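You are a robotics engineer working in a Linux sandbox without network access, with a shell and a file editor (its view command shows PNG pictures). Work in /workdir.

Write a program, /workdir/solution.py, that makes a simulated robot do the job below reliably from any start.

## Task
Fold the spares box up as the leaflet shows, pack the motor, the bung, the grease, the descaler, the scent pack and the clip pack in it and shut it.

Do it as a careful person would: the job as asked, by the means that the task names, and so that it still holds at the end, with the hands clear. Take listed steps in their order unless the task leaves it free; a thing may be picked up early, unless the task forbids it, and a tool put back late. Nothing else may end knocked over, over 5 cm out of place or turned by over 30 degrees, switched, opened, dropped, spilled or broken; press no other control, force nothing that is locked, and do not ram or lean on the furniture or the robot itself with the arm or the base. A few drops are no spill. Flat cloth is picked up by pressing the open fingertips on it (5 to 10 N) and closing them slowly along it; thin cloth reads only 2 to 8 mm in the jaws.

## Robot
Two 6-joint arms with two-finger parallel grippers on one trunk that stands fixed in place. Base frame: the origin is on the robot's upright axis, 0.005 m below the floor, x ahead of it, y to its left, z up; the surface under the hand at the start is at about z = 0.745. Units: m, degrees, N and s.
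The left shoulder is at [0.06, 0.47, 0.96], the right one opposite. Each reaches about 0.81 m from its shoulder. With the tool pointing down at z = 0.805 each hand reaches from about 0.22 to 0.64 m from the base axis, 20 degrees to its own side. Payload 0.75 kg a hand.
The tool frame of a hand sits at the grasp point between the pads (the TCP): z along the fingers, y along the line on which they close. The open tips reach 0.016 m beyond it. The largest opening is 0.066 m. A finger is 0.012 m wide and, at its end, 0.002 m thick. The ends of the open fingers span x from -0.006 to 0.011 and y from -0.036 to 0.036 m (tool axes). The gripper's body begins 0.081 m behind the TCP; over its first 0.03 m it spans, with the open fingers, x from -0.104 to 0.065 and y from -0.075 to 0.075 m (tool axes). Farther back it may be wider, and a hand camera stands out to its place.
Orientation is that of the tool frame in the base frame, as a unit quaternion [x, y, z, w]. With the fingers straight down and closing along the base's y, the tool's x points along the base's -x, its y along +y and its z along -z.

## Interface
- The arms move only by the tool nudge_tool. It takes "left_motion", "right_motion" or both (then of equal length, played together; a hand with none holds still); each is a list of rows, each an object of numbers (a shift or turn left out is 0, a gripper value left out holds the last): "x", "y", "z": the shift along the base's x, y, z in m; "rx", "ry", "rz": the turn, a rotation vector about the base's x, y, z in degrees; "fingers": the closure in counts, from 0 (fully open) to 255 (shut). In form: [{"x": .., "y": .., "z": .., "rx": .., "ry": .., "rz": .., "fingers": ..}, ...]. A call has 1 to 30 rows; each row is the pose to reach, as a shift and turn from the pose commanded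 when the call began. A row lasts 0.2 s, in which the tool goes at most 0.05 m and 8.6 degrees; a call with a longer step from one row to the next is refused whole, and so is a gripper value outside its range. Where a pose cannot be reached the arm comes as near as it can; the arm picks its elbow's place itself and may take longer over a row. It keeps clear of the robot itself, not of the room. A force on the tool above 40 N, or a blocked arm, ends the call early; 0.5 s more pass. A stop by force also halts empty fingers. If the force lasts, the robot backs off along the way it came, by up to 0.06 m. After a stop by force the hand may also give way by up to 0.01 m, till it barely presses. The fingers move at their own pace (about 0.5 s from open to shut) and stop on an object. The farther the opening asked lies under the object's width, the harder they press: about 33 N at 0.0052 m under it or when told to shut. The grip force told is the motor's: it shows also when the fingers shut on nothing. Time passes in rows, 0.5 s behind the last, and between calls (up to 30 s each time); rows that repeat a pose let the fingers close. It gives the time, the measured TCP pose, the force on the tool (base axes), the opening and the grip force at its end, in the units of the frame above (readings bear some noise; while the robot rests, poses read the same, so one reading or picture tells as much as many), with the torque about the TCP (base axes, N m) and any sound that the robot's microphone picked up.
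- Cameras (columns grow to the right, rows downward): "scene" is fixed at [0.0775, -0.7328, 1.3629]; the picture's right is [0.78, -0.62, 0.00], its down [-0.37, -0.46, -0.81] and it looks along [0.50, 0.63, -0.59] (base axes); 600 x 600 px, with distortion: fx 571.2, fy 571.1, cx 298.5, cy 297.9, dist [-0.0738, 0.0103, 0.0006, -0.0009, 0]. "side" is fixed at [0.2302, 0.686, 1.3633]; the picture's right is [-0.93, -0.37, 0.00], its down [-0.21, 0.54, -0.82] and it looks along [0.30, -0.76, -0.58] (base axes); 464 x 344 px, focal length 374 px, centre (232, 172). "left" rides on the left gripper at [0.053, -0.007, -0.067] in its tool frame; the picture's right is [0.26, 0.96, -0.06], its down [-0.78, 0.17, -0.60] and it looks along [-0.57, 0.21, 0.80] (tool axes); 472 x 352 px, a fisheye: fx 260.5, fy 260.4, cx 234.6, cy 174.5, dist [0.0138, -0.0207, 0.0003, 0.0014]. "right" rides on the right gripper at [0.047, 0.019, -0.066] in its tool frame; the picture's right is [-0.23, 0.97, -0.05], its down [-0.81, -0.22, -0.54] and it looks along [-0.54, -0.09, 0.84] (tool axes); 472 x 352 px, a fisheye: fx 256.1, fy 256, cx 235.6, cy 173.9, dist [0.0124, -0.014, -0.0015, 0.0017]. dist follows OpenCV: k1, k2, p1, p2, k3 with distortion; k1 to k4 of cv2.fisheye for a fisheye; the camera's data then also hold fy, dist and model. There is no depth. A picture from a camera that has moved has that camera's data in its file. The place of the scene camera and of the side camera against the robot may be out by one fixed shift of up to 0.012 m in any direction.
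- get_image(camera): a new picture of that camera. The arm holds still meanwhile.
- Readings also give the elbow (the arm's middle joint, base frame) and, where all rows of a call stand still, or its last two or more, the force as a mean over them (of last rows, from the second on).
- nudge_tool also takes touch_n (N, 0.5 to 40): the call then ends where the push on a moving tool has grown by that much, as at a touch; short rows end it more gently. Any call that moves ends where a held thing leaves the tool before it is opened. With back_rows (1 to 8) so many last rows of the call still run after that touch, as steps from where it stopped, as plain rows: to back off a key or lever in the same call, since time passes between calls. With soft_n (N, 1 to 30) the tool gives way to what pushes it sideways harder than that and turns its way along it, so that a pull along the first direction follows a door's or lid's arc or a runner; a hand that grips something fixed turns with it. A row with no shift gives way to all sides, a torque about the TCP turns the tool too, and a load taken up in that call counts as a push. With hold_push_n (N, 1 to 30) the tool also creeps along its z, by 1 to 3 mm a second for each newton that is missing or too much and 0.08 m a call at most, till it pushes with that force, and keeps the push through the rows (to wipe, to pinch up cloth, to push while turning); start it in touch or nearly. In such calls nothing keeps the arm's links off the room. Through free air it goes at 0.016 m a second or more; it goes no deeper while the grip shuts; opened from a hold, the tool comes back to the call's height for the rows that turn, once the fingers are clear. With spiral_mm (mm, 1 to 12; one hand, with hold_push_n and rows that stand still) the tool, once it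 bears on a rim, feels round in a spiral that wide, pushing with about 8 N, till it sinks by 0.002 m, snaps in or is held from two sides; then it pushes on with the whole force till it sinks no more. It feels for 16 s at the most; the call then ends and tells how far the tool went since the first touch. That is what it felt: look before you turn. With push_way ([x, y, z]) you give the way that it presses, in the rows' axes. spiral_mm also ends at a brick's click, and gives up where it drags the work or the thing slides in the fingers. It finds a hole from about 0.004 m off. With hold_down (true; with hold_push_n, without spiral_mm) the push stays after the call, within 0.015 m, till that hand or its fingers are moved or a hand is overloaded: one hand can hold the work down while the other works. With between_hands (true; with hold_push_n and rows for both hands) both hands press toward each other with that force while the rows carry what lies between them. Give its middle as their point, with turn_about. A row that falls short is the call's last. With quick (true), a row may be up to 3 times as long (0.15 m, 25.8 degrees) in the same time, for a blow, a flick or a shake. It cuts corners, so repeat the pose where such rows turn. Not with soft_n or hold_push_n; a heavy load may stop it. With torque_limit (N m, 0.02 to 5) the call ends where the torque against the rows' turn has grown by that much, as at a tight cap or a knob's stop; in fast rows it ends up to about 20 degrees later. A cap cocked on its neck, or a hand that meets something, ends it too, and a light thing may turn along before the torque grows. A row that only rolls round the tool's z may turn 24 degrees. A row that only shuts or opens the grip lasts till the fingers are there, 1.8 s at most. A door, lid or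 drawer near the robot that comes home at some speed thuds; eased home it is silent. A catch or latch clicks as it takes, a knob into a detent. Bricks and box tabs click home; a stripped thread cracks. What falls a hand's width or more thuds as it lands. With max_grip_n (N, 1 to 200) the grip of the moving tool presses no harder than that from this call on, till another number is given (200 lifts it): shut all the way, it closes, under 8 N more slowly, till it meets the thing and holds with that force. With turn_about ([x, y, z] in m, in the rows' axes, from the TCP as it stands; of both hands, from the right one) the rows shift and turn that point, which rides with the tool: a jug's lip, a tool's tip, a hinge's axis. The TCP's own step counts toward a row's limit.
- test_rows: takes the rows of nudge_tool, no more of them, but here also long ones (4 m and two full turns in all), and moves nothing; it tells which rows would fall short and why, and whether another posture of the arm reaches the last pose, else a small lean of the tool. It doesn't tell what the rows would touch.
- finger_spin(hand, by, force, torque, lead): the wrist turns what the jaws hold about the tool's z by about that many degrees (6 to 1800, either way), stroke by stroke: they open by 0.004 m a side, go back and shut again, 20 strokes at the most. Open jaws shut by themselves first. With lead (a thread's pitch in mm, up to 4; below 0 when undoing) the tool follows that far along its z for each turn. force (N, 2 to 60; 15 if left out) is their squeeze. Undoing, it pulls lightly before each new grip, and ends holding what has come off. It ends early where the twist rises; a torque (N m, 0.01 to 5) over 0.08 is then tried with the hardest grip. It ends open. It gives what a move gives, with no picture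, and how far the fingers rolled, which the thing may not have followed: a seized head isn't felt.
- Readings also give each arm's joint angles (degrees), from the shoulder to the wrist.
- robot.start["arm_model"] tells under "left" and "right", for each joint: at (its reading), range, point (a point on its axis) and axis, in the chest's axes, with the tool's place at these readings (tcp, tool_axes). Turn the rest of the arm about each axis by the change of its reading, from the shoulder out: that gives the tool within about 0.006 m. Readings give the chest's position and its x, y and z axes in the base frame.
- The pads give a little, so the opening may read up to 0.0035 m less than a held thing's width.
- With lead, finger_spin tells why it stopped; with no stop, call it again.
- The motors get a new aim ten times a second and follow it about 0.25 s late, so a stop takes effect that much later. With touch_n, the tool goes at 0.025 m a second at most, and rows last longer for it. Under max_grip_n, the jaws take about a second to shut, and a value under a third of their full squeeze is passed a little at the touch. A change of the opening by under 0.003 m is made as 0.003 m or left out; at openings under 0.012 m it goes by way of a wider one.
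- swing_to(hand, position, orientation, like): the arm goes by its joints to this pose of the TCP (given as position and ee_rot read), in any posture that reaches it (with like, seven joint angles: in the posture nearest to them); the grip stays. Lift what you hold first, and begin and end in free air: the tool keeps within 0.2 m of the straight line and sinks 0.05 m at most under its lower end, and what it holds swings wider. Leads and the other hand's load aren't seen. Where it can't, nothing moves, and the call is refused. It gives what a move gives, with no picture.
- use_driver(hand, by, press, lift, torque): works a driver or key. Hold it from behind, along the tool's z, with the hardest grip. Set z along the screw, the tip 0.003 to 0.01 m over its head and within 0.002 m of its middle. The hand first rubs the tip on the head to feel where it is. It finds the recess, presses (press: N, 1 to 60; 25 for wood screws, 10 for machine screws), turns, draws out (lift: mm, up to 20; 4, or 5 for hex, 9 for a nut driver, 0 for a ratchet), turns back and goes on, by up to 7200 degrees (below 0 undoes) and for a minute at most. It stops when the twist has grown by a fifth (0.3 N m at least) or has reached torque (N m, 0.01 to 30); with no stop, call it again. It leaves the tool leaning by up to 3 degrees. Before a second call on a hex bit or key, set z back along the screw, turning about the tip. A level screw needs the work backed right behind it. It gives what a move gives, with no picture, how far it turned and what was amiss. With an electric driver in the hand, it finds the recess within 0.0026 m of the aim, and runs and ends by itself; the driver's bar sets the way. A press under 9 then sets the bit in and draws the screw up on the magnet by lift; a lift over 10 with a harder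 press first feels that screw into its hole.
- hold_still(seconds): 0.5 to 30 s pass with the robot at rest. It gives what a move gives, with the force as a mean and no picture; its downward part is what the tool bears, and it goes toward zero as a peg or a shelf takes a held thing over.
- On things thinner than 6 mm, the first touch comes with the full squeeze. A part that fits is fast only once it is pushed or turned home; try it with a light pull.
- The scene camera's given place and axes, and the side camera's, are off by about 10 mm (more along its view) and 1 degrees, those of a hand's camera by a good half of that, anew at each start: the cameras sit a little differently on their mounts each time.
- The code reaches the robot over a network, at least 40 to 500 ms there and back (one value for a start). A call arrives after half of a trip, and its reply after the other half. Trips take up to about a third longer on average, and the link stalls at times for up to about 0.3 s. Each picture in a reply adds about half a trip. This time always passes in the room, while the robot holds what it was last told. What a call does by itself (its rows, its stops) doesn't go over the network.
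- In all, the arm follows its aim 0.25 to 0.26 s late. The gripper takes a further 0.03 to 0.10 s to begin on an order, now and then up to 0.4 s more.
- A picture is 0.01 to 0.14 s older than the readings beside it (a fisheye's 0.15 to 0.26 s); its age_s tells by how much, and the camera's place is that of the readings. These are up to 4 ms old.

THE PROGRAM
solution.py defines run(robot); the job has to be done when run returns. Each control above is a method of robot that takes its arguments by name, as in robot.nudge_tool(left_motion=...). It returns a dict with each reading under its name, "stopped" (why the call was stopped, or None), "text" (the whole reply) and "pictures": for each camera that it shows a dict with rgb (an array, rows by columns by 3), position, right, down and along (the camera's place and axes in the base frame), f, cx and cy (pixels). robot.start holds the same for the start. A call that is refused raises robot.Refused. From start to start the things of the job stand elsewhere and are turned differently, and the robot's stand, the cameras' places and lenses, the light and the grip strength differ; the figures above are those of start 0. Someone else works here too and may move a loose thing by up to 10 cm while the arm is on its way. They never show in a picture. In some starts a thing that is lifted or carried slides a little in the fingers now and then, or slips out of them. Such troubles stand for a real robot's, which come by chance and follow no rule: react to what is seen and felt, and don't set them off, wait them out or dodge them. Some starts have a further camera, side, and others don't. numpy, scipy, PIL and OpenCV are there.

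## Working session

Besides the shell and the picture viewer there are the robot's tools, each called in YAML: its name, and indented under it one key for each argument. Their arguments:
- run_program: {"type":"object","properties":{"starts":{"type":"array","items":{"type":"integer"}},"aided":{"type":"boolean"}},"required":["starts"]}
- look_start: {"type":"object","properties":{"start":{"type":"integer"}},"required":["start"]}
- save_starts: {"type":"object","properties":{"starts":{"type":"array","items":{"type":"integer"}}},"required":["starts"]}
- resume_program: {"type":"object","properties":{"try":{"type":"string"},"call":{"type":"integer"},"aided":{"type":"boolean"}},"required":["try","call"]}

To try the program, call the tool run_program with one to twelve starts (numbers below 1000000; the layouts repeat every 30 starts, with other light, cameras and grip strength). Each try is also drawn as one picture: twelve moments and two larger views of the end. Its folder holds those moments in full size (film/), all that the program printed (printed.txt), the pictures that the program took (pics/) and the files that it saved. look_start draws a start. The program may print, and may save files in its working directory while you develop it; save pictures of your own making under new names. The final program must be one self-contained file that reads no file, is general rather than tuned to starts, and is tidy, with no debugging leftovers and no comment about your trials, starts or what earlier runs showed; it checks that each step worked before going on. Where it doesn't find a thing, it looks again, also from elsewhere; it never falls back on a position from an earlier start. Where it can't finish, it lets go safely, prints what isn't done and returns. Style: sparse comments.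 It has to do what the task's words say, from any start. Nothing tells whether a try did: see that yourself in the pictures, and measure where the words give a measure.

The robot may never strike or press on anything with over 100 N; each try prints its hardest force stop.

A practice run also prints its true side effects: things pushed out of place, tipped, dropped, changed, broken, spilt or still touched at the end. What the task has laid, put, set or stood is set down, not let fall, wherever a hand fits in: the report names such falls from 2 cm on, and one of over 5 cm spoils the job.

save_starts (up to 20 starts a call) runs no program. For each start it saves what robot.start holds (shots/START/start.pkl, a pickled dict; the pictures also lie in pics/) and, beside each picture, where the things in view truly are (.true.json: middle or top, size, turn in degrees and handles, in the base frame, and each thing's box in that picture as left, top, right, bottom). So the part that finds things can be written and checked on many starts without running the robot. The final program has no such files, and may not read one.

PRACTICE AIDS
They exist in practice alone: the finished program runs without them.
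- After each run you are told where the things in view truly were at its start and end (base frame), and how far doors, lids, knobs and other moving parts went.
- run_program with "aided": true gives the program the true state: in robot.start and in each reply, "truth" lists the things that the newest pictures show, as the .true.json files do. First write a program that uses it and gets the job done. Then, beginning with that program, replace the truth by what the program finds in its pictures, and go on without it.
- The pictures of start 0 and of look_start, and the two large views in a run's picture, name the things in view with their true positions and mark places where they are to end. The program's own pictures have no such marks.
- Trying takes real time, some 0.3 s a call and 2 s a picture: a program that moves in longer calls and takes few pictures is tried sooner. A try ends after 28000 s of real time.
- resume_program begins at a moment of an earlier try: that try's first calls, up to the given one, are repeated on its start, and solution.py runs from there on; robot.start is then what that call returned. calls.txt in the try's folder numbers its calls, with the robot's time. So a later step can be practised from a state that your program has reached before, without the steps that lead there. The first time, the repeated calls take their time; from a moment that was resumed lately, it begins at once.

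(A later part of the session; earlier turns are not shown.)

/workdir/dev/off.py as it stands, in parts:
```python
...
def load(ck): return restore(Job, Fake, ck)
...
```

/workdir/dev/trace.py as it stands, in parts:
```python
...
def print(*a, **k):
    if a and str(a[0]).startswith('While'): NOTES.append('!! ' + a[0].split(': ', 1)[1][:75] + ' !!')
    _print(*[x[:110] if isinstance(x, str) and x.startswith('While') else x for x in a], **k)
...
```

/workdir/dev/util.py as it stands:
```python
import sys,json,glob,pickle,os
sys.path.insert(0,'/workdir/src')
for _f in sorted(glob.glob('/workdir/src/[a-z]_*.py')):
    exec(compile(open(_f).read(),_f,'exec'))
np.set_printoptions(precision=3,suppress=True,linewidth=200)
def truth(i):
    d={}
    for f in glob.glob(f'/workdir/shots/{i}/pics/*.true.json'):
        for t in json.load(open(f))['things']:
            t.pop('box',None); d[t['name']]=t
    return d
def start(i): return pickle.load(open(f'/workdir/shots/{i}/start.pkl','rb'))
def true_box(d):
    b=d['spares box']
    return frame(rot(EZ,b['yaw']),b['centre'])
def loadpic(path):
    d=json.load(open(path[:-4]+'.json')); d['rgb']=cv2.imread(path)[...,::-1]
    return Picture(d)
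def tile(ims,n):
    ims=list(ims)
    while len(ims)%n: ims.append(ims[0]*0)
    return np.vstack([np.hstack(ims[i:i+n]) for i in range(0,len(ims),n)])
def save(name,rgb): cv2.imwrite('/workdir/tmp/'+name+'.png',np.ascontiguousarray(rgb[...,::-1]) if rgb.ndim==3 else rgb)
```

```bash
cd /workdir && sed -n 40,88p src/m_walls.py; grep -n "def follow" -A48 src/d_arms.py; grep -n "def lean" -A14 src/*.py | cut -d- -f3-; cat dev/forces.py; grep -l "passed its limit" runs/0[6-9]*/trace.txt runs/0[6-9]*/printed.txt | xargs grep -H "passed its limit" | cut -c1-170
```

```text
    def plan_smoothing(self, arm, ear, avoid):
        """The shut fingertips stroke down an ear that stands too steeply to lift its side wall."""
        tips = np.array([(-20, 70, 0), (-20, 28, 0), (18, 20, 0)] + [(36, 2, 0)] * 6 + [(36, 50, 0)]) * MM
        states = [{}] * 3 + [{ear: 0}] * 7
        return self.plan_jaws(arm, self.scene.crease(ear) @ frame(rot(EZ, 80), tips), [-ear[1] * 115], [0] * len(tips), states,
                              ["table", *PANELS], avoid, name=ear)

    def plan_draw(self, arm, side, angle, avoid):
        """An upright finger draws a side wall up by its edge."""
        rest, H, radius = self.scene.angles[side], self.scene.crease(side), 38 * MM
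        angles = np.r_[rest, rest, np.linspace(rest, angle, 7)]
        tips = [rot(EZ, bend) @ [51.4 * MM if bend < 90 else radius, -2 * MM, 0] - EY * 13.4 * MM * (bend < 90) for bend in angles]
        tips = np.maximum(tips, [-1, 5 * MM, 0]) - EX * MAX_OPENING / 2
        tips[:2] += np.array([(9, 25, 0), (9, 0, 0)]) * MM
        stroke = self.plan_jaws(arm, H @ frame(rot(EZ, 90), tips), [side[1] * 40, side[1] * 55], [MAX_OPENING] * len(angles),
                                [{side: a} for a in angles], ["table", "bottom", *with_ears(side[1])], avoid, name=side,
                                angles=angles, radius=radius,
                                normals=(H[:3, :3] @ turned(2, np.radians(np.maximum(angles, 65))))[..., 1])
        if stroke:
            stroke.tip[1] = np.sign(stroke.poses[0, :3, 1] @ H[:3, 0]) * MAX_OPENING / 2
        return stroke

    def draw_side(self, side):
        arm = self.fore
        stroke = self.braced(arm, lambda avoid: self.plan_draw(arm, side, 115, avoid), [(0, 25), (0, 45), (0, 68)], 22)
        self.begin(stroke, exact=True)
        self.sweep(stroke)
        self.inspect(arm, side)

    def plan_crimp(self, arm, name, angle):
        """One fingertip pins the card to the table, and the other finger draws a side wall or a wing over toward it."""
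        parent, rest, length = PANELS[name][0], self.scene.angles[name], extent(name, [name])[1][0]
        foot = max(7 * MM - length, length * np.cos(np.radians(rest)) + 8 * MM - MAX_OPENING)
        angle = min(angle, 131 - np.degrees(np.arcsin(0.8 * foot / length)))
        keys = [(1, rest, 90, 0.06), (1, rest, 90, 0), (0.5, rest, 90, 0), (0, rest, 90, 0),
                (0, max(rest, 80), 94, 0), (0, 95, 105, 0), (0, 110, 117, 0), (0, 122, 125, 0), (0, angle, 125, 0)]
        frames, openings, states = [], [], []
        for raised, bend, hand, height in keys:
            across, pin = -rot(EZ, hand)[:, 1], np.array([foot, height + 2.5 * MM, 0])
            way = -rot(EZ, max(hand, bend))[:, 1]
            span = (rot(EZ, bend) @ [length, -HALF_CARD * MM, 0] - pin) @ way / (across @ way)
            openings.append(MAX_OPENING if hand == 90 else min(span, MAX_OPENING))
            states.append({name: bend, **{n: raised * self.scene.angles[n] for n in ("back", "lid") if parent == "lid"}})
            frames.append(self.scene.crease(name, states[-1]) @ frame(rot(EZ, hand), pin + across * openings[-1] / 2))
        spots = -name[1] * np.array([225, 205] if parent == "lid" else [50, 35, 20, 0, -25])
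        return self.plan_jaws(arm, np.array(frames), spots, openings, states, ("table", parent, name), None)

    def crimp(self, name, angle):
        stroke = self.single_handed(lambda arm: self.plan_crimp(arm, name, angle))
203:    def follow(self, arm, poses, forces=np.zeros(3), step=0.01, turn=6, opening=None, rest=1):
204-        """Go through the poses in straight lines while the fingertips push with the forces."""
205-        openings = np.broadcast_to(arm.asked if opening is None else opening, len(poses))
206-        route, pushes, openings = arm.route(poses, np.broadcast_to(forces, (len(poses), 3)), openings, step, turn)
207-        aims = [a + arm.give(q, push) for a, q, push in zip(arm.aims(route), route, pushes)]
208-        self.send({arm: aims + aims[-1:] * rest}, opening is not None and {arm: np.pad(openings, (0, rest), "edge")})
209-        arm.push = pushes[-1]
210-
211-    def together(self, moves, count):
212-        """Move both hands at once: {arm: (poses, force)}, with count rows from each pose to the next."""
213-        aims = {}
214-        for arm, (poses, force) in moves.items():
215-            route = [arm.solve(between(A, B, (i + 1) / count), arm.q)[0] for A, B in zip(poses, poses[1:]) for i in range(count)]
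216-            aims[arm] = [a + arm.give(q, force) for a, q in zip(arm.aims(route), route)]
217-            arm.push = force
218-        self.send(aims)
219-
220-    def reach(self, arm, T, way, most, within=1.2 * MM, tip=TIP, tries=4):
221-        """Adjust the push along a way until the fingertips are at their place; gives what they stay short by."""
222-        for _ in range(tries + 1):
223-            short = (apply(T, tip) - apply(arm.tool(), tip)) @ way
224-            more = np.clip(np.clip(short / (arm.yielding(way) @ way), -4, 4), -2 - arm.push @ way, most - arm.push @ way)
225-            if abs(short) < within or abs(more) < 0.1 or _ == tries:
226-                return short
227-            goal = arm.told + arm.give(arm.q, more * way)
228-            self.send({arm: [(arm.told + goal) / 2, goal, goal]})
229-            arm.push = arm.push + more * way
230-
231-    def lean(self, arm, force, firm=1.0):
232-        """Push on what the fingertips rest against; firm is the share of the joints' friction that is added."""
233-        lead = arm.give(arm.q, force)
234-        arm.way = firm * np.clip(lead / np.radians(0.2), -1, 1)
235-        goal = arm.q - arm.lag(arm.q, arm.way) + lead
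236-        self.send({arm: arm.told + np.outer([0.35, 0.7, 1, 1], goal - arm.told)})
237-        arm.push = force
238-
239-    def wait(self, seconds):
240-        self._note(self.robot.hold_still(seconds=seconds))
241-
242-    def settle(self, arm, T, within=0.7 * MM, tries=3):
243-        """Correct a pose in free air."""
244-        goal = arm.solve(T, arm.q)[0]
245-        for _ in range(tries):
246-            if apart(arm.tool(), T)[0] < within:
247-                break
248-            miss = goal - arm.q
249-            way = np.where(np.abs(miss) > np.radians(0.05), np.sign(miss), arm.way)
250-            told = np.where(way == arm.way, arm.told + miss, goal - arm.lag(goal, 0.9 * way))
251-            arm.way = way
src/d_arms.py:231:    def lean(self, arm, force, firm=1.0):
        """Push on what the fingertips rest against; firm is the share of the joints' friction that is added."""
        lead = arm.give(arm.q, force)
        arm.way = firm * np.clip(lead / np.radians(0.2), -1, 1)
        goal = arm.q - arm.lag(arm.q, arm.way) + lead
        self.send({arm: arm.told + np.outer([0.35, 0.7, 1, 1], goal - arm.told)})
        arm.push = force

    def wait(self, seconds):
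        self._note(self.robot.hold_still(seconds=seconds))

    def settle(self, arm, T, within=0.7 * MM, tries=3):
        """Correct a pose in free air."""
        goal = arm.solve(T, arm.q)[0]
        for _ in range(tries):

src/j_strokes.py:37:def leaning(most):
    """Tool orientations in a panel's frame with the jaws on its faces, leaning along its crease."""
    return np.array([aim([-np.cos(a), 0, np.sin(a)], [s * np.sin(a), 0, s * np.cos(a)])
                     for a in np.radians(range(-most, most + 1, 5)) for s in (-1, 1)])


def needed(*strokes):
    """The best of the strokes that could be planned."""
    if not any(strokes):
        raise Trouble("there is no room for the hand")
    return max(filter(None, strokes), key=lambda stroke: stroke.score)


class Stroke:
    """A planned path of one hand."""
import pickle,glob,re,sys,numpy as np,collections
top=collections.defaultdict(list)
for d in sorted(sum([glob.glob('/workdir/runs/%s_start*'%r) for r in sys.argv[1:]],[])):
    try: log=pickle.load(open(d+'/log.pkl','rb'))
    except Exception: continue
    st=[(int(l.split()[0][1:]),' '.join(l.split()[1:3 if l.split()[1]=='crimp' else 2])) for l in open(d+'/trace.txt')]
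    for (a,name),(b,_) in zip(st,st[1:]+[(len(log)-1,'')]):
        f=[max(np.linalg.norm(r[h+'_force']) for h in ('left','right')) for n,kw,r in log[a+1:b+1] if n=='nudge_tool' and 'left_force' in r]
        if f: top[name].append((max(f),d[-11:],[round(x) for x in f if x>15]))
for k,v in top.items():
    v.sort(reverse=True); print(k,len(v),'median %.0f'%v[len(v)//2][0],[(x[1][-2:],x[2][:6]) for x in v[:4] if x[0]>27])
runs/071_start57/trace.txt:#321 raise_front  L-0.4 R-0.7 !! stopped in row 4 (right hand): the force on the tool passed its limit at 40 !! [411 4 -3] front=9 S-=88
runs/073_start69/trace.txt:#689 crimp W- 165 L-0.0 !! stopped in row 16 (left hand): the force on the tool passed its limit at 40 !! [407 12 5]
runs/073_start96/trace.txt:#632 shut_lid  L-0.4 !! stopped in row 7 (left hand): the force on the tool passed its limit at 40  !! [408 9 3]
runs/074_start96/trace.txt:#632 shut_lid  L-0.4 !! stopped in row 7 (left hand): the force on the tool passed its limit at 40  !! [408 9 3] front=90 rim=90 inner=91 back=
runs/074_start96/trace.txt:#743 shut_lid  L-0.4 !! stopped in row 13 (left hand): the force on the tool passed its limit at 40 !! [405 3 2] back=88 lid=66
runs/074_start96/trace.txt:#759 shut_lid  L-0.3 f0.84 !! stopped in row 2 (left hand): the force on the tool passed its limit at 40  !! [426 -1 -5] back=88 lid=66
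runs/074_start96/trace.txt:#809 shut_lid  L-1.1 !! stopped in row 11 (right hand): the force on the tool passed its limit at 4 !! [415 -94 -13] back=88 lid=66
runs/081_start96/trace.txt:#716 shut_lid  L-0.3 f0.84 !! stopped in row 13 (left hand): the force on the tool passed its limit at 43 !! [403 1 -0] back=70 lid=30
runs/081_start96/trace.txt:#745 shut_lid  L-0.3 f0.84 !! stopped in row 13 (left hand): the force on the tool passed its limit at 40 !! [400 -0 -0] back=70 lid=30
runs/081_start96/trace.txt:#774 shut_lid  L-0.3 f0.84 !! stopped in row 13 (left hand): the force on the tool passed its limit at 43 !! [400 -1 0] back=70 lid=30
runs/081_start96/trace.txt:#803 shut_lid  L-0.3 f0.84 !! stopped in row 12 (left hand): the force on the tool passed its limit at 43 !! [400 -1 0] back=70 lid=30
runs/081_start96/trace.txt:#832 shut_lid  L-0.3 f0.84 !! stopped in row 13 (left hand): the force on the tool passed its limit at 40 !! [401 1 1] back=70 lid=30
runs/085_start111/trace.txt:#99 push_blank  L-0.2 !! stopped in row 4 (left hand): the force on the tool passed its limit at 40  !! [399 5 -3]
runs/093_start126/trace.txt:#297 crimp S+ 156 R-0.9 !! stopped in row 4 (right hand): the force on the tool passed its limit at 40 !! [396 2 -4]
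runs/061_start16/printed.txt:placing the blank: stopped in row 4 (left hand): the force on the tool passed its limit at 50 N (the readings are from after the stop); the c
runs/061_start16/printed.txt:placing the blank: stopped in row 4 (left hand): the force on the tool passed its limit at 50 N (the readings are from after the stop); the c
runs/061_start16/printed.txt:placing the blank: stopped in row 4 (left hand): the force on the tool passed its limit at 51 N (the readings are from after the stop); the c
runs/061_start16/printed.txt:placing the blank: stopped in row 4 (left hand): the force on the tool passed its limit at 51 N (the readings are from after the stop); the c
runs/061_start16/printed.txt:placing the blank: stopped in row 4 (left hand): the force on the tool passed its limit at 49 N (the readings are from after the stop); the c
runs/061_start16/printed.txt:placing the blank: stopped in row 4 (left hand): the force on the tool passed its limit at 48 N (the readings are from after the stop); the c
runs/061_start16/printed.txt:placing the blank: stopped in row 4 (left hand): the force on the tool passed its limit at 50 N (the readings are from after the stop); the c
runs/061_start16/printed.txt:placing the blank: stopped in row 4 (left hand): the force on the tool passed its limit at 52 N (the readings are from after the stop); the c
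runs/062_start16/printed.txt:rolling the front wall over: stopped in row 20 (right hand): the force on the tool passed its limit at 44 N (the readings are from after the 
runs/062_start16/printed.txt:rolling the front wall over: stopped in row 21 (right hand): the force on the tool passed its limit at 44 N (the readings are from after the 
runs/065_start16/printed.txt:creasing the wings: stopped in row 2 (left hand): the force on the tool passed its limit at 45 N (the readings are from after the stop); the 
runs/071_start57/printed.txt:While raising the front wall: stopped in row 4 (right hand): the force on the tool passed its limit at 40 N (t
runs/073_start69/printed.txt:While creasing the wings: stopped in row 16 (left hand): the force on the tool passed its limit at 40 N (the r
runs/073_start96/printed.txt:While shutting the lid: stopped in row 7 (left hand): the force on the tool passed its limit at 40 N (the read
runs/074_start96/printed.txt:While shutting the lid: stopped in row 7 (left hand): the force on the tool passed its limit at 40 N (the read
runs/074_start96/printed.txt:#632 shut_lid  L-0.4 !! stopped in row 7 (left hand): the force on the tool passed its limit at 40  !! [408 9 3] front=90 rim=90 inner=91 bac
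runs/074_start96/printed.txt:While shutting the lid: stopped in row 13 (left hand): the force on the tool passed its limit at 40 N (the rea
runs/074_start96/printed.txt:#743 shut_lid  L-0.4 !! stopped in row 13 (left hand): the force on the tool passed its limit at 40 !! [405 3 2] back=88 lid=66
runs/074_start96/printed.txt:While shutting the lid: stopped in row 2 (left hand): the force on the tool passed its limit at 40 N (the read
runs/074_start96/printed.txt:#759 shut_lid  L-0.3 f0.84 !! stopped in row 2 (left hand): the force on the tool passed its limit at 40  !! [426 -1 -5] back=88 lid=66
runs/074_start96/printed.txt:While shutting the lid: stopped in row 11 (right hand): the force on the tool passed its limit at 40 N (the re
runs/074_start96/printed.txt:#809 shut_lid  L-1.1 !! stopped in row 11 (right hand): the force on the tool passed its limit at 4 !! [415 -94 -13] back=88 lid=66
runs/081_start96/printed.txt:While shutting the lid: stopped in row 13 (left hand): the force on the tool passed its limit at 43 N (the rea
runs/081_start96/printed.txt:#716 shut_lid  L-0.3 f0.84 !! stopped in row 13 (left hand): the force on the tool passed its limit at 43 !! [403 1 -0] back=70 lid=30
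runs/081_start96/printed.txt:While shutting the lid: stopped in row 13 (left hand): the force on the tool passed its limit at 40 N (the rea
runs/081_start96/printed.txt:#745 shut_lid  L-0.3 f0.84 !! stopped in row 13 (left hand): the force on the tool passed its limit at 40 !! [400 -0 -0] back=70 lid=30
runs/081_start96/printed.txt:While shutting the lid: stopped in row 13 (left hand): the force on the tool passed its limit at 43 N (the rea
runs/081_start96/printed.txt:#774 shut_lid  L-0.3 f0.84 !! stopped in row 13 (left hand): the force on the tool passed its limit at 43 !! [400 -1 0] back=70 lid=30
runs/081_start96/printed.txt:While shutting the lid: stopped in row 12 (left hand): the force on the tool passed its limit at 43 N (the rea
runs/081_start96/printed.txt:#803 shut_lid  L-0.3 f0.84 !! stopped in row 12 (left hand): the force on the tool passed its limit at 43 !! [400 -1 0] back=70 lid=30
runs/081_start96/printed.txt:While shutting the lid: stopped in row 13 (left hand): the force on the tool passed its limit at 40 N (the rea
runs/081_start96/printed.txt:#832 shut_lid  L-0.3 f0.84 !! stopped in row 13 (left hand): the force on the tool passed its limit at 40 !! [401 1 1] back=70 lid=30
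runs/085_start111/printed.txt:While placing the blank: stopped in row 4 (left hand): the force on the tool passed its limit at 40 N (the rea
runs/086_start115/printed.txt:While creasing the wings: stopped in row 2 (left hand): the force on the tool passed its limit at 46 N (the readings are from after the stop
runs/087_start133/printed.txt:While creasing the sides: stopped in row 4 (right hand): the force on the tool passed its limit at 40 N (the readings are from after the sto
runs/093_start126/printed.txt:While creasing the sides: stopped in row 4 (right hand): the force on the tool passed its limit at 40 N (the r
runs/094_start135/printed.txt:While creasing the wings: stopped in row 2 (left hand): the force on the tool passed its limit at 47 N (the readings are from after the stop
runs/094_start139/printed.txt:While creasing the wings: stopped in row 2 (left hand): the force on the tool passed its limit at 44 N (the readings are from after the stop
```

```bash
cd /workdir && python3 - <<'P'
import glob,cv2,numpy as np
ims=[]
for d in ['094_start135','094_start141','094_start137','094_start140','093_start128','093_start129']:
    ps=sorted(glob.glob('/workdir/runs/%s/film/*.png'%d)); a=cv2.imread(ps[-1]); print(d,a.shape); 
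    a=cv2.resize(a,(int(a.shape[1]*520/a.shape[0]),520)); b=np.zeros((520,700,3),np.uint8); w=min(700,a.shape[1]); o=(a.shape[1]-w)//2; b[:,:w]=a[:,o:o+w]; ims.append(b)
cv2.imwrite('/workdir/tmp/leaflets.png',np.vstack([np.hstack(ims[i:i+2]) for i in (0,2,4)]))
P
```

```text
094_start135 (400, 640, 3)
094_start141 (400, 640, 3)
094_start137 (400, 640, 3)
094_start140 (400, 640, 3)
093_start128 (400, 640, 3)
093_start129 (400, 640, 3)
```

View /workdir/tmp/leaflets.png

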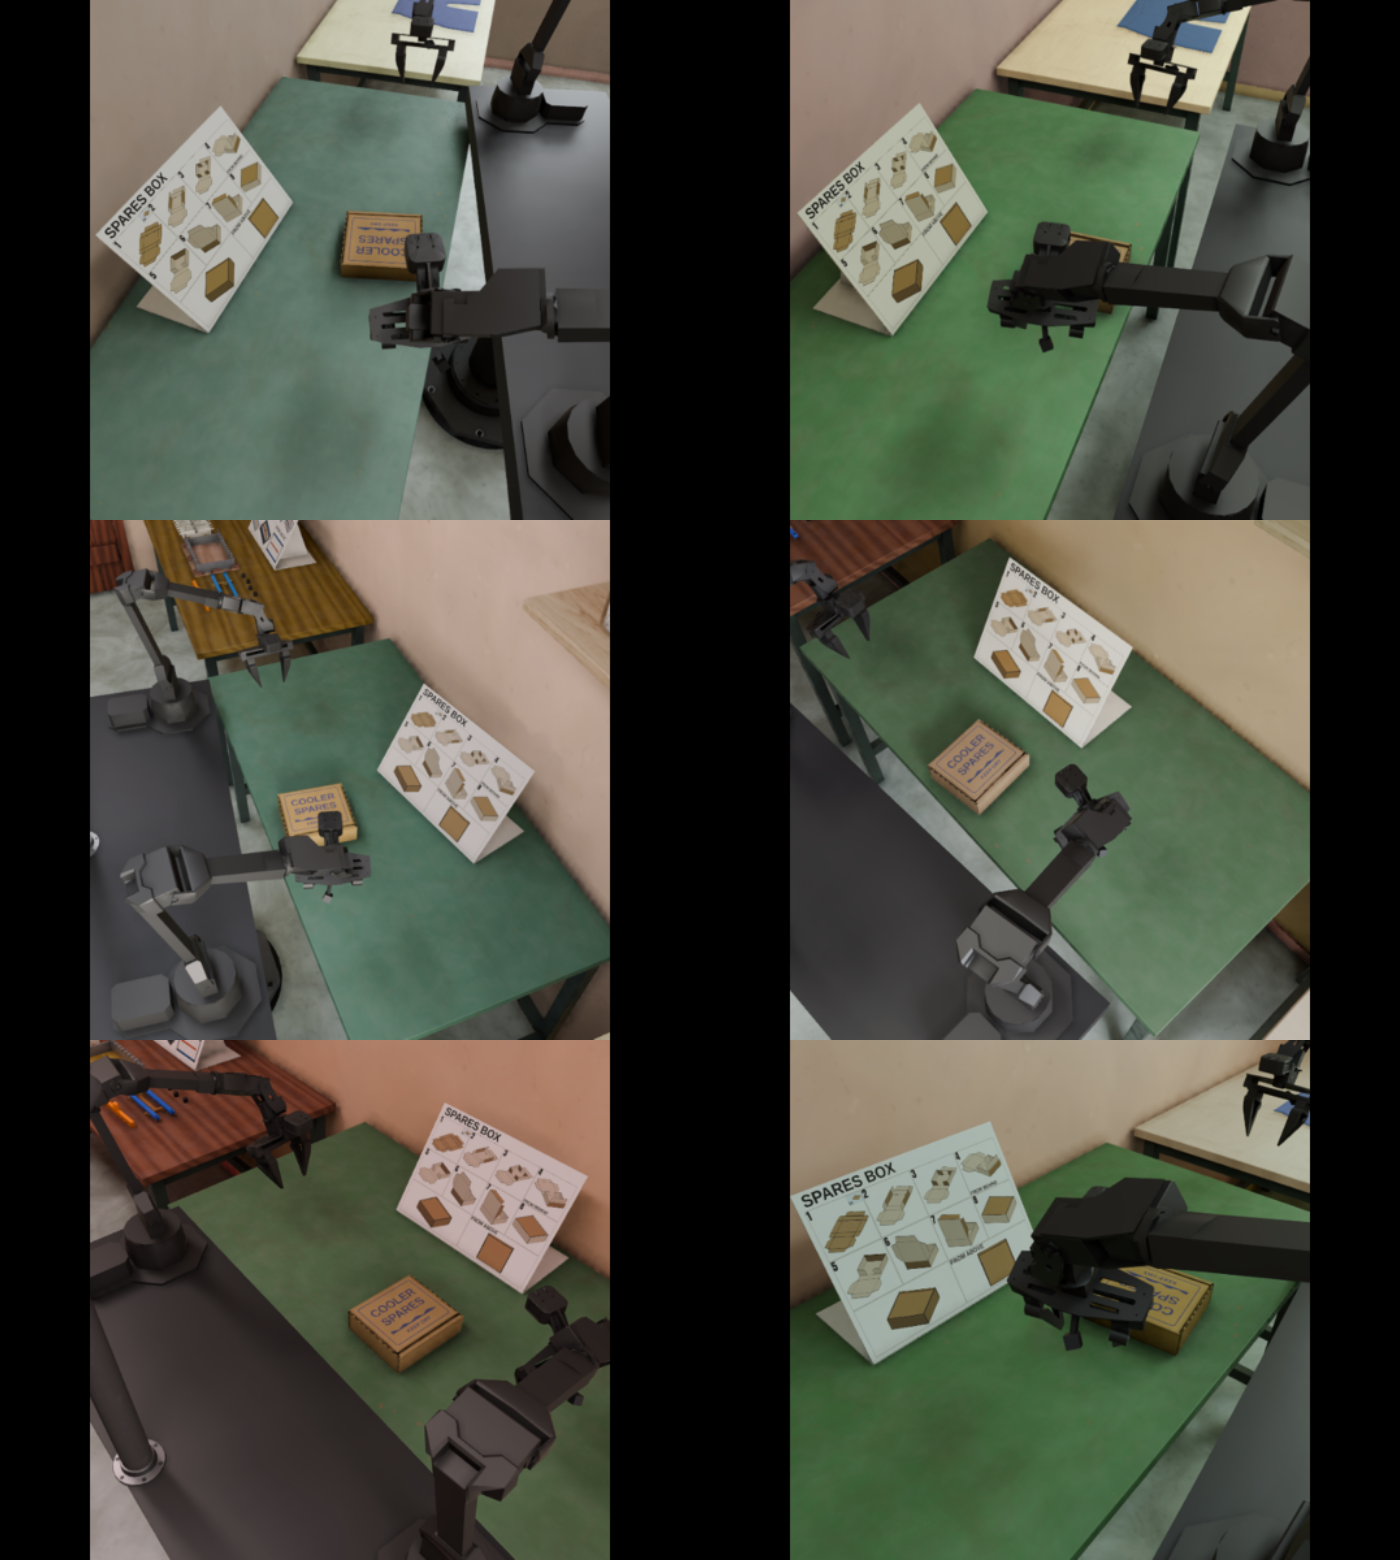

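```bash
cd /workdir && ls runs/065_start16 | head -20; grep -v "nudge_tool$\|get_image$\|swing_to$\|hold_still$\|test_rows$" runs/094_start135/calls.txt | head; python3 - <<'P'
import pickle,numpy as np,glob
np.set_printoptions(precision=1,suppress=True,linewidth=200)
try:
    log=pickle.load(open('/workdir/runs/065_start16/log.pkl','rb'))
    for i,(n,kw,r) in enumerate(log):
        if r.get('stopped') and 'limit' in str(r['stopped']):
            for j in range(max(0,i-7),i+2):
                n,kw,r=log[j]
                if 'left_force' in r: print(j,n,len(kw.get('left_motion',[])),np.array(r['left_position'])*1000,np.array(r['left_force']),r['left_opening'],str(r.get('stopped'))[:30])
except Exception as e: print(e)
for d in sorted(glob.glob('/workdir/runs/093_start*'))+sorted(glob.glob('/workdir/runs/085_start*')):
    log=pickle.load(open(d+'/log.pkl','rb'))
    st=[(int(l.split()[0][1:]),' '.join(l.split()[1:3])) for l in open(d+'/trace.txt')]
    for (a,name),(b,_) in zip(st,st[1:]):
        if name.startswith('crimp W'):
            print(d[-3:],name,' '.join('%d:%d'%(len(kw.get('left_motion',kw.get('right_motion',[]))),max(np.linalg.norm(r[h+'_force']) for h in ('left','right'))) for n,kw,r in log[a+1:b+1] if n=='nudge_tool' and 'left_force' in r))
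P
```

```text
calls.txt
ck_572.pkl
ck_592.pkl
ck_611.pkl
ck_632.pkl
ck_650.pkl
ck_669.pkl
ck_688.pkl
ck_704.pkl
ck_718.pkl
ck_733.pkl
ck_746.pkl
ck_760.pkl
ck_769.pkl
ck_785.pkl
film
film.png
log.pkl
look_0578.pkl
look_0581.pkl
193 nudge_tool 9 [310.9 240.1 751.8] [-4.9  4.   5.3] 0.0653 None
194 nudge_tool 4 [310.9 240.1 751.4] [ 2.2 -2.5 13.3] 0.0655 None
195 nudge_tool 16 [338.6 238.7 758.7] [-15.6   8.5  31. ] 0.0312 None
196 nudge_tool 23 [347.5 238.8 752.7] [-16.4   9.9  34.3] 0.0104 None
197 nudge_tool 18 [344.5 238.3 755.8] [-2.9  0.6  5.8] 0.0192 stopped in row 2 (left hand): 
198 nudge_tool 21 [321.  215.8 804.8] [ 4.2 -1.8 -5.1] 0.0242 None
125 crimp W+ 24:9 11:7 4:18 7:12 5:12 3:24 22:9 8:25 18:6 21:8
125 crimp W- 30:7 20:5 8:15 4:26 8:33 5:28 3:25 20:32 18:6 11:6
126 crimp W+ 13:12 13:10 4:18 7:12 5:12 3:21 21:18 18:5 13:5
126 crimp W- 30:6 15:6 9:6 4:17 8:25 5:28 3:33 22:21 17:5 11:6
128 crimp W+ 24:12 11:9 4:15 7:13 4:12 3:21 22:12 12:26 18:5 21:5 3:5
128 crimp W- 30:7 21:7 8:6 4:11 8:29 4:31 3:27 23:27 16:5 10:6
129 crimp W+ 22:11 10:10 4:16 7:12 5:11 3:19 22:11 11:26 19:3 23:8
129 crimp W- 30:7 21:6 8:10 4:27 8:31 5:30 3:28 21:26 19:5 11:6
130 crimp W+ 22:11 11:6 4:18 7:14 5:13 3:23 21:9 12:25 18:4 19:9
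130 crimp W- 30:8 19:7 8:8 4:19 7:28 5:32 3:27 22:27 18:4 10:4
131 crimp W+ 14:12 13:9 4:18 7:13 5:12 3:22 21:9 13:27 18:5 10:8
131 crimp W- 30:8 5:6 8:17 4:23 8:33 5:26 4:30 21:27 18:6 13:7
131 crimp W- 24:6 10:14 4:22 8:29 5:30 4:27 23:28 18:5 13:6
132 crimp W+ 13:12 13:8 4:16 7:13 4:11 3:20 20:18 19:5 23:7
132 crimp W- 30:7 21:6 8:9 4:15 8:25 5:30 3:26 22:30 19:5 13:7
134 crimp W+ 30:12 3:12 12:8 4:19 7:12 4:11 3:17 21:17 18:5 9:5
134 crimp W- 30:7 5:6 8:6 4:22 8:25 5:30 3:28 21:29 18:5 13:7
105 crimp W+ 23:11 11:7 4:17 7:11 5:11 3:21 21:9 12:22 19:4 22:7
105 crimp W- 30:3 25:3 8:3 4:20 8:30 5:30 4:25 21:32 19:4 11:4
106 crimp W+ 13:12 11:9 4:14 7:14 4:11 3:18 20:18 19:4 22:8
106 crimp W- 30:7 22:7 8:4 4:15 7:25 5:29 3:26 21:28 18:4 11:4
107 crimp W+ 14:12 12:10 4:19 7:11 4:10 3:23 21:19 19:5 21:8
107 crimp W- 30:7 20:7 8:8 4:16 7:25 5:30 3:28 21:28 18:5 11:5
108 crimp W+ 24:9 11:8 4:18 7:12 5:12 3:20 21:11 13:24 18:4 17:5
108 crimp W- 30:7 17:7 8:16 4:29 8:32 5:27 3:31 21:25 18:4 15:5
109 crimp W+ 24:10 11:7 4:18 7:11 4:11 3:21 22:10 13:26 18:4 21:5
109 crimp W- 30:7 21:7 8:13 4:24 8:31 5:29 3:25 21:30 16:4 15:6
110 crimp W+ 13:13 11:9 4:19 7:13 5:13 3:26 21:21 18:5 11:5
110 crimp W- 30:8 9:6 8:8 4:19 8:27 5:29 3:29 21:30 17:5 11:5
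111 crimp W+ 27:6 13:7 4:21 7:13 5:11 3:25 21:23 18:5 21:7
111 crimp W- 30:7 21:7 8:12 4:19 8:29 5:34 3:23 21:33 17:5 13:5
112 crimp W+ 13:12 13:9 4:13 7:11 5:10 3:23 20:18 18:4 23:8
112 crimp W- 30:7 22:7 8:6 4:18 8:26 5:29 3:29 21:26 17:4 11:6
```

```bash
cd /workdir && for s in 135 139; do python3 - $s <<'P'
import sys
L=[l.split() for l in open('/workdir/runs/094_start%s/calls.txt'%sys.argv[1])]
t=[float(l[1]) for l in L]
print(' '.join('%s:%s%.1f'%(l[0],l[3][0].upper() if l[3][0]!='n' else '',b-a) for l,a,b in list(zip(L[1:],t,t[1:]))[-95:-25]))
P
done; sed -n 150,203p src/d_arms.py
```

```text
579:G0.5 580:11.0 581:G0.5 582:2.5 583:1.6 584:7.0 585:1.1 586:3.2 587:2.1 588:2.9 589:3.3 590:G0.4 591:10.7 592:G0.5 593:3.7 594:1.7 595:2.4 596:2.6 597:1.6 598:3.8 599:3.2 600:4.9 601:3.0 602:G0.6 603:12.5 604:1.6 605:G0.5 606:3.0 607:1.8 608:2.6 609:2.1 610:1.6 611:5.4 612:1.2 613:1.4 614:2.3 615:7.0 616:2.7 617:G0.4 618:11.2 619:G0.5 620:14.9 621:G0.5 622:31.6 623:1.6 624:7.1 625:3.4 626:G0.5 627:3.0 628:1.8 629:2.7 630:2.5 631:2.2 632:5.5 633:4.8 634:3.8 635:G0.4 636:11.8 637:6.0 638:G0.5 639:2.5 640:1.6 641:6.6 642:3.2 643:1.2 644:1.6 645:2.0 646:3.0 647:G0.4 648:9.3
600:11.5 601:G0.2 602:2.3 603:1.3 604:6.8 605:1.1 606:3.0 607:1.3 608:2.4 609:2.9 610:G0.3 611:10.1 612:G0.2 613:3.8 614:1.5 615:2.2 616:1.7 617:1.5 618:2.8 619:3.4 620:1.0 621:1.2 622:1.9 623:4.6 624:G0.2 625:11.2 626:G0.2 627:15.2 628:G0.3 629:30.2 630:1.6 631:6.9 632:3.3 633:G0.2 634:2.7 635:1.6 636:3.0 637:1.8 638:1.3 639:5.0 640:4.0 641:3.9 642:G0.3 643:9.2 644:G0.2 645:2.7 646:1.6 647:2.3 648:2.0 649:1.4 650:5.3 651:4.2 652:3.9 653:G0.2 654:12.2 655:6.3 656:G0.3 657:2.1 658:1.3 659:6.4 660:2.9 661:1.0 662:1.3 663:1.7 664:2.9 665:G0.2 666:10.1 667:2.3 668:G0.3 669:4.7


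def closure(opening):
    return float(np.clip(255 * (1 - opening / MAX_OPENING), 0, 255))


class Rig:
    """Both arms and the cameras."""

    def __init__(self, robot):
        self.robot = robot
        self.arms = {hand: Arm(hand, robot.start) for hand in SIDE}
        self.reply = robot.start
        self.clicks = 0

    def other(self, arm):
        return self.arms["left" if arm.hand == "right" else "right"]

    def _note(self, reply):
        self.reply = reply
        self.clicks += str(reply.get("heard")).count("click")
        for arm in self.arms.values():
            arm.read(reply)

    def send(self, aims, openings=None, **options):
        """Play joint aims, {arm: [q, ...]}, and openings, {arm: m or [m, ...]}, as rows."""
        plans = {arm: arm.bridged(qs, (openings or {}).get(arm)) for arm, qs in aims.items()}
        stops = 0
        while plans:
            count = min(30, max(map(len, plans.values())))
            motions = {arm.hand + "_motion": arm.rows((plan + plan[-1:] * count)[:count]) for arm, plan in plans.items()}
            try:
                self._note(self.robot.nudge_tool(**motions, **options))
                why = self.reply["stopped"]
            except self.robot.Refused as refusal:
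                why = str(refusal)
            if not why and "short" in self.reply["text"]:
                for arm in plans:
                    arm.guess_told()
                raise FellShort("a move fell short")
            if not why:
                plans = {arm: plan[count:] for arm, plan in plans.items() if plan[count:]}
                continue
            row, stops = re.search(r"row (\d+)", why), stops + 1
            done = int(row[1]) - 1 if row else count
            pending = [(arm, arm.push, plans.get(arm, [])[done:] or [(arm.told, None)]) for arm in self.arms.values()]
            for arm in self.arms.values():
                arm.guess_told(halted=why == self.reply["stopped"])
            if stops > 5 or "left the tool" not in why or any(len(arm.load) for arm in plans):
                raise Trouble(why)
            for arm, push, plan in pending:
                arm.push, plans[arm] = push, arm.bridged(*zip(*plan))

    def follow(self, arm, poses, forces=np.zeros(3), step=0.01, turn=6, opening=None, rest=1):
```

```bash
cd /workdir && cat dev/off.py | head -50; cat dev/pk2.py | head -50; grep "pack\|set_aside" runs/093_start129/trace.txt; ls runs/093_start129/ck_* | tr '\n' ' '; grep -n "def choose" -A45 src/*.py | cut -d- -f3-
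```

```text
exec(open('/workdir/dev/util.py').read())
for _f in ('harness','trace','why'): exec(open(f'/workdir/dev/{_f}.py').read())
np.set_printoptions(precision=1,suppress=True,linewidth=200)
class Fake: start=start(21); n=0
def load(ck): return restore(Job, Fake, ck)
def looks(run,first=0,last=99999):
    _register()
    return [dict(_pk.load(open(f,'rb')),n=int(f[-8:-4]),run=run) for f in sorted(glob.glob(f'/workdir/runs/{run}/look_*.pkl')) if first<=int(f[-8:-4])<=last]
def wire(im,p,box,angles,colour=(255,255,0),k=1):
    F=panel_frames(angles)
    for name,(_,_,_,o) in PANELS.items():
        rim=np.linspace(o,np.roll(o,-1,0),6,endpoint=False,axis=1).reshape(-1,2)
        uv=(p.project(apply(box@F[name],np.insert(rim,2,0,1)))+.5)*k-.5
        cv2.polylines(im,[np.round(uv*16).astype(np.int32)],True,colour,1,cv2.LINE_AA,4)
    return im
import sys
argv=sys.argv; sys.argv=argv[:1]; __name__='x'
exec(open('/workdir/dev/dry.py').read())
import io, contextlib
if os.environ.get('SET'): exec(os.environ['SET'])
UNTIL='turning the wings up'
_carry=Packer.carry; sco={}
def carry(self,s): sco[s.thing.name]=s.arm.hand[0].upper()+'%.1f'%s.score; _carry(self,s)
Packer.carry=carry
for spec in argv[1:]:
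    job=setup(spec); sc=job.scene
    with contextlib.redirect_stdout(io.StringIO()):
        try: job.work()
        except Done: pass
    out=[]
    for name in KINDS:
        t=[t for t in sc.things if t.name==name][0]
        L=inv(sc.box)@t.pose
        out.append('%s(%d,%d%s %d)%s'%(name[:2],round(L[0,3]/MM),round(L[1,3]/MM),',UP' if L[2,3]>0.01 else '',round(heading(L))%180 if not t.rounded else 0,sco.get(name) if t.packed else 'FAIL'))
    print(spec,job.near,*out,flush=True)
#67 set_aside grease L-0.0 !! the grease is not where it was !! [419 32 30]
#79 set_aside motor R-0.0 [419 31 30]
#94 set_aside grease L-0.0 [419 31 30]
#540 pack motor R-0.1 (3 45)+0-3 lee12 [406 10 1]
#566 pack bung L-0.2 (57 30)-4+2 lee11 [406 10 1]
#587 pack grease L-0.2 (-51 30)+3-3 lee12 [406 10 1]
#605 pack descaler L-0.5 (3 -24)-2+1 lee9 [406 10 1]
#621 pack scent pack R-1.8 (54 -30)+0-3 lee2 [406 10 1]
#641 pack clip pack R-1.4 [406 10 1]
#660 pack clip pack R-8.0 (1 -23)-1-4 lee11 [406 10 1]
runs/093_start129/ck_0.pkl runs/093_start129/ck_114.pkl runs/093_start129/ck_131.pkl runs/093_start129/ck_147.pkl runs/093_start129/ck_158.pkl runs/093_start129/ck_176.pkl runs/093_start129/ck_186.pkl runs/093_start129/ck_206.pkl runs/093_start129/ck_222.pkl runs/093_start129/ck_233.pkl runs/093_start129/ck_248.pkl runs/093_start129/ck_263.pkl runs/093_start129/ck_277.pkl runs/093_start129/ck_288.pkl runs/093_start129/ck_304.pkl runs/093_start129/ck_320.pkl runs/093_start129/ck_331.pkl runs/093_start129/ck_343.pkl runs/093_start129/ck_353.pkl runs/093_start129/ck_359.pkl runs/093_start129/ck_367.pkl runs/093_start129/ck_382.pkl runs/093_start129/ck_390.pkl runs/093_start129/ck_396.pkl runs/093_start129/ck_406.pkl runs/093_start129/ck_427.pkl runs/093_start129/ck_456.pkl runs/093_start129/ck_478.pkl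 runs/093_start129/ck_505.pkl runs/093_start129/ck_519.pkl runs/093_start129/ck_540.pkl runs/093_start129/ck_566.pkl runs/093_start129/ck_587.pkl runs/093_start129/ck_605.pkl runs/093_start129/ck_621.pkl runs/093_start129/ck_641.pkl runs/093_start129/ck_660.pkl runs/093_start129/ck_67.pkl runs/093_start129/ck_680.pkl runs/093_start129/ck_694.pkl runs/093_start129/ck_704.pkl runs/093_start129/ck_715.pkl runs/093_start129/ck_727.pkl runs/093_start129/ck_739.pkl runs/093_start129/ck_74.pkl runs/093_start129/ck_751.pkl runs/093_start129/ck_79.pkl runs/093_start129/ck_94.pkl 
        """Index and score of the best of many paths (paths, steps, 4, 4); states are the folds at each step."""
        def bonus(margin):
            return np.where(margin > 0, -2 * (1 - np.minimum(margin, 1)) ** 2, -np.inf)

        q, spare = arm.solve(paths, arm.solve(paths[:, paths.shape[1] // 2])[0][:, None])
        scores = merit + bonus(posture_margin(q, spare).min(1)) - 0.1 * (q[..., 3] ** 2).max(1)
        order = np.argsort(-scores)
        best = None, floor
        for first in range(0, min(len(order), 4000), 100):
            batch = order[first:first + 100]
            batch = batch[scores[batch] > best[1]]
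            room = np.ones(len(batch))
            for k in range(paths.shape[1]):
                if len(batch):
                    balls = arm_balls(arm, q[batch, k], np.broadcast_to(opening, paths.shape[1])[k])
                    gaps = self.scene.gaps(*balls, states and states[k], touched, finger)
                    if avoid:
                        gaps = np.minimum(gaps, (ball_gaps(*balls, *avoid) - 12 * MM) * COMFORT / (25 * MM))
                    room = np.minimum(room, (gaps / COMFORT).min(1))
                    batch, room = (v[scores[batch] + bonus(room) > best[1]] for v in (batch, room))
            if len(batch):
                rated = scores[batch] + bonus(room)
                best = batch[rated.argmax()], rated.max()
        return best

    def _detours(self, arm, goal):
        def moved(q, up, back):
            T = arm.tool(q)
            wrist = T[:3, 3] - T[:3, 2] * WRIST - arm.shoulder
            shifted = wrist + EZ * up - unit(wrist * [1, 1, 0]) * back
            shifted *= min(1, 0.595 / np.linalg.norm(shifted))
            raised = arm.solve(frame(T[:3, :3], T[:3, 3] + shifted - wrist), q)[0]
            return raised if posture_margin(raised, 1) > 0 else np.r_[raised[:3], q[3:]]

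        yield []
        for up, back in ((0.03, 0), (0.07, 0), (0.07, 0.06), (0.12, 0.03), (0.12, 0.12), (0.2, 0.06), (0.2, 0.18)):
            yield [moved(goal, up, back)]
            yield [moved(arm.q, up, back)]
            yield [moved(arm.q, up, back), moved(goal, up, back)]
        for _ in range(150):
            ends = [moved(q, *self.random.uniform(0, [0.2, 0.15])) for q in (arm.q, goal)]
            for q in ends:
                q[0] += self.random.normal(0, 0.12)
            middle = moved(sum(ends) / 2, *self.random.uniform(0, [0.1, 0.15]))
            yield [ends[0], middle, ends[1]]

src/l_shift.py:58:    def choose_place(self):
        """The hands' roles, the working place, and a first place with table under the near ear's end."""
        self.near = -1 if self.scene.box[0, 0] > 0 else 1
        self.fore = self.arms["right" if self.near < 0 else "left"]
        self.aft = self.other(self.fore)
        places = flat(np.arange(0.4, 0.445, 0.005), 0, self.scene.box[2, 3], 90 + 90 * self.near)
        depths = TABLE_GRID.read(self.scene.inland, (places @ shift([0.125 * self.near, -0.15, 0]))[:, :3, 3])
        self.place, self.first_place = places[0], places[np.minimum(depths, 0.015).argmax()]

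    def plan_push(self, arm, contacts):
        """The shut fingertips come down beside the blank and slide along the table."""
        frames = np.concatenate([contacts[0] @ shift([(-0.012, 0, 0.015), (-0.012, 0, 0)]), contacts]) @ shift(-HALF_CARD * MM * EZ)
        R = self.reachable(arm, contacts[2, :3, 3])
        R = R[R[:, 2, 2] < -0.55]
        corners, edges = finger_edges(0, 0)
        points = np.vstack([corners, corners + 5 * MM * edges]) @ R.transpose(0, 2, 1) @ contacts[2, :3, :3]
        heights = points[..., 2] - points[..., 2].min(1, keepdims=True)
        lead = np.where(heights < 1.5 * MM, points[..., 0], -1).max(1)
        overhang = ((points[..., 0] - lead[:, None]) / (heights + 0.1 * MM)).max(1)
        offsets = np.column_stack([lead, points[:, :4, 1].mean(1), points[..., 2].min(1)]) @ contacts[2, :3, :3].T
        paths = frame(R[:, None], frames[:, :3, 3] - offsets[:, None])
        i, score = self.choose(arm, paths, -3 * overhang ** 2 - 1 - R[:, 2, 2], 0, None, ("table", *PANELS))
        if i is None:
            return None
        ways, rise = unit(np.diff(contacts[:, :3, 3], axis=0)), arm.yielding(EZ, arm.solve(paths[i, 1])[0])
        wedging = (ways @ rise).max() / rise[2]
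        return Stroke(arm, paths[i], 0, score - 2 * max(0, wedging - 0.5), wedging=wedging)

    def push_blank(self):
        scene, barred = self.scene, np.zeros(len(PUSH_EFFORTS), bool)
        points = TABLE_GRID.points(scene.table + 0.008)
        gaps = scene.gaps(points, np.zeros(1), only=[*scene.blocks, *scene.things])
        span = np.min([np.linalg.norm(TABLE_GRID.xy - arm.shoulder[:2], axis=-1) for arm in self.arms.values()], 0)
        footing = (scene.inland > 0.008) & (points[..., 0] > STAND_FRONT + 0.05) & (gaps > 0.022) & (span < 0.73)
        room = np.dstack([gaps > 0.012, scene.inland > 0.05])
        for _ in range(12):
            k = first_push(scene.box, self.first_place, footing, room, barred)
            if k is None:
                break
            strokes = [self.plan_push(arm, scene.box @ PUSH_MOTIONS[k] @ PUSH_CONTACTS[k]) for arm in self.arms.values()]
            stroke = max(filter(None, strokes), key=lambda s: s.score, default=None)
            if stroke and stroke.score > -2.5:
                return self.push(stroke, PUSH_MOTIONS[k, -1])
            barred |= apart(PUSH_CONTACTS, PUSH_CONTACTS[k])[0] < MM
        self.set_aside(min(scene.things, key=lambda t: off_blank(scene.box, t.pose[:3, 3]) + t.staged))
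```

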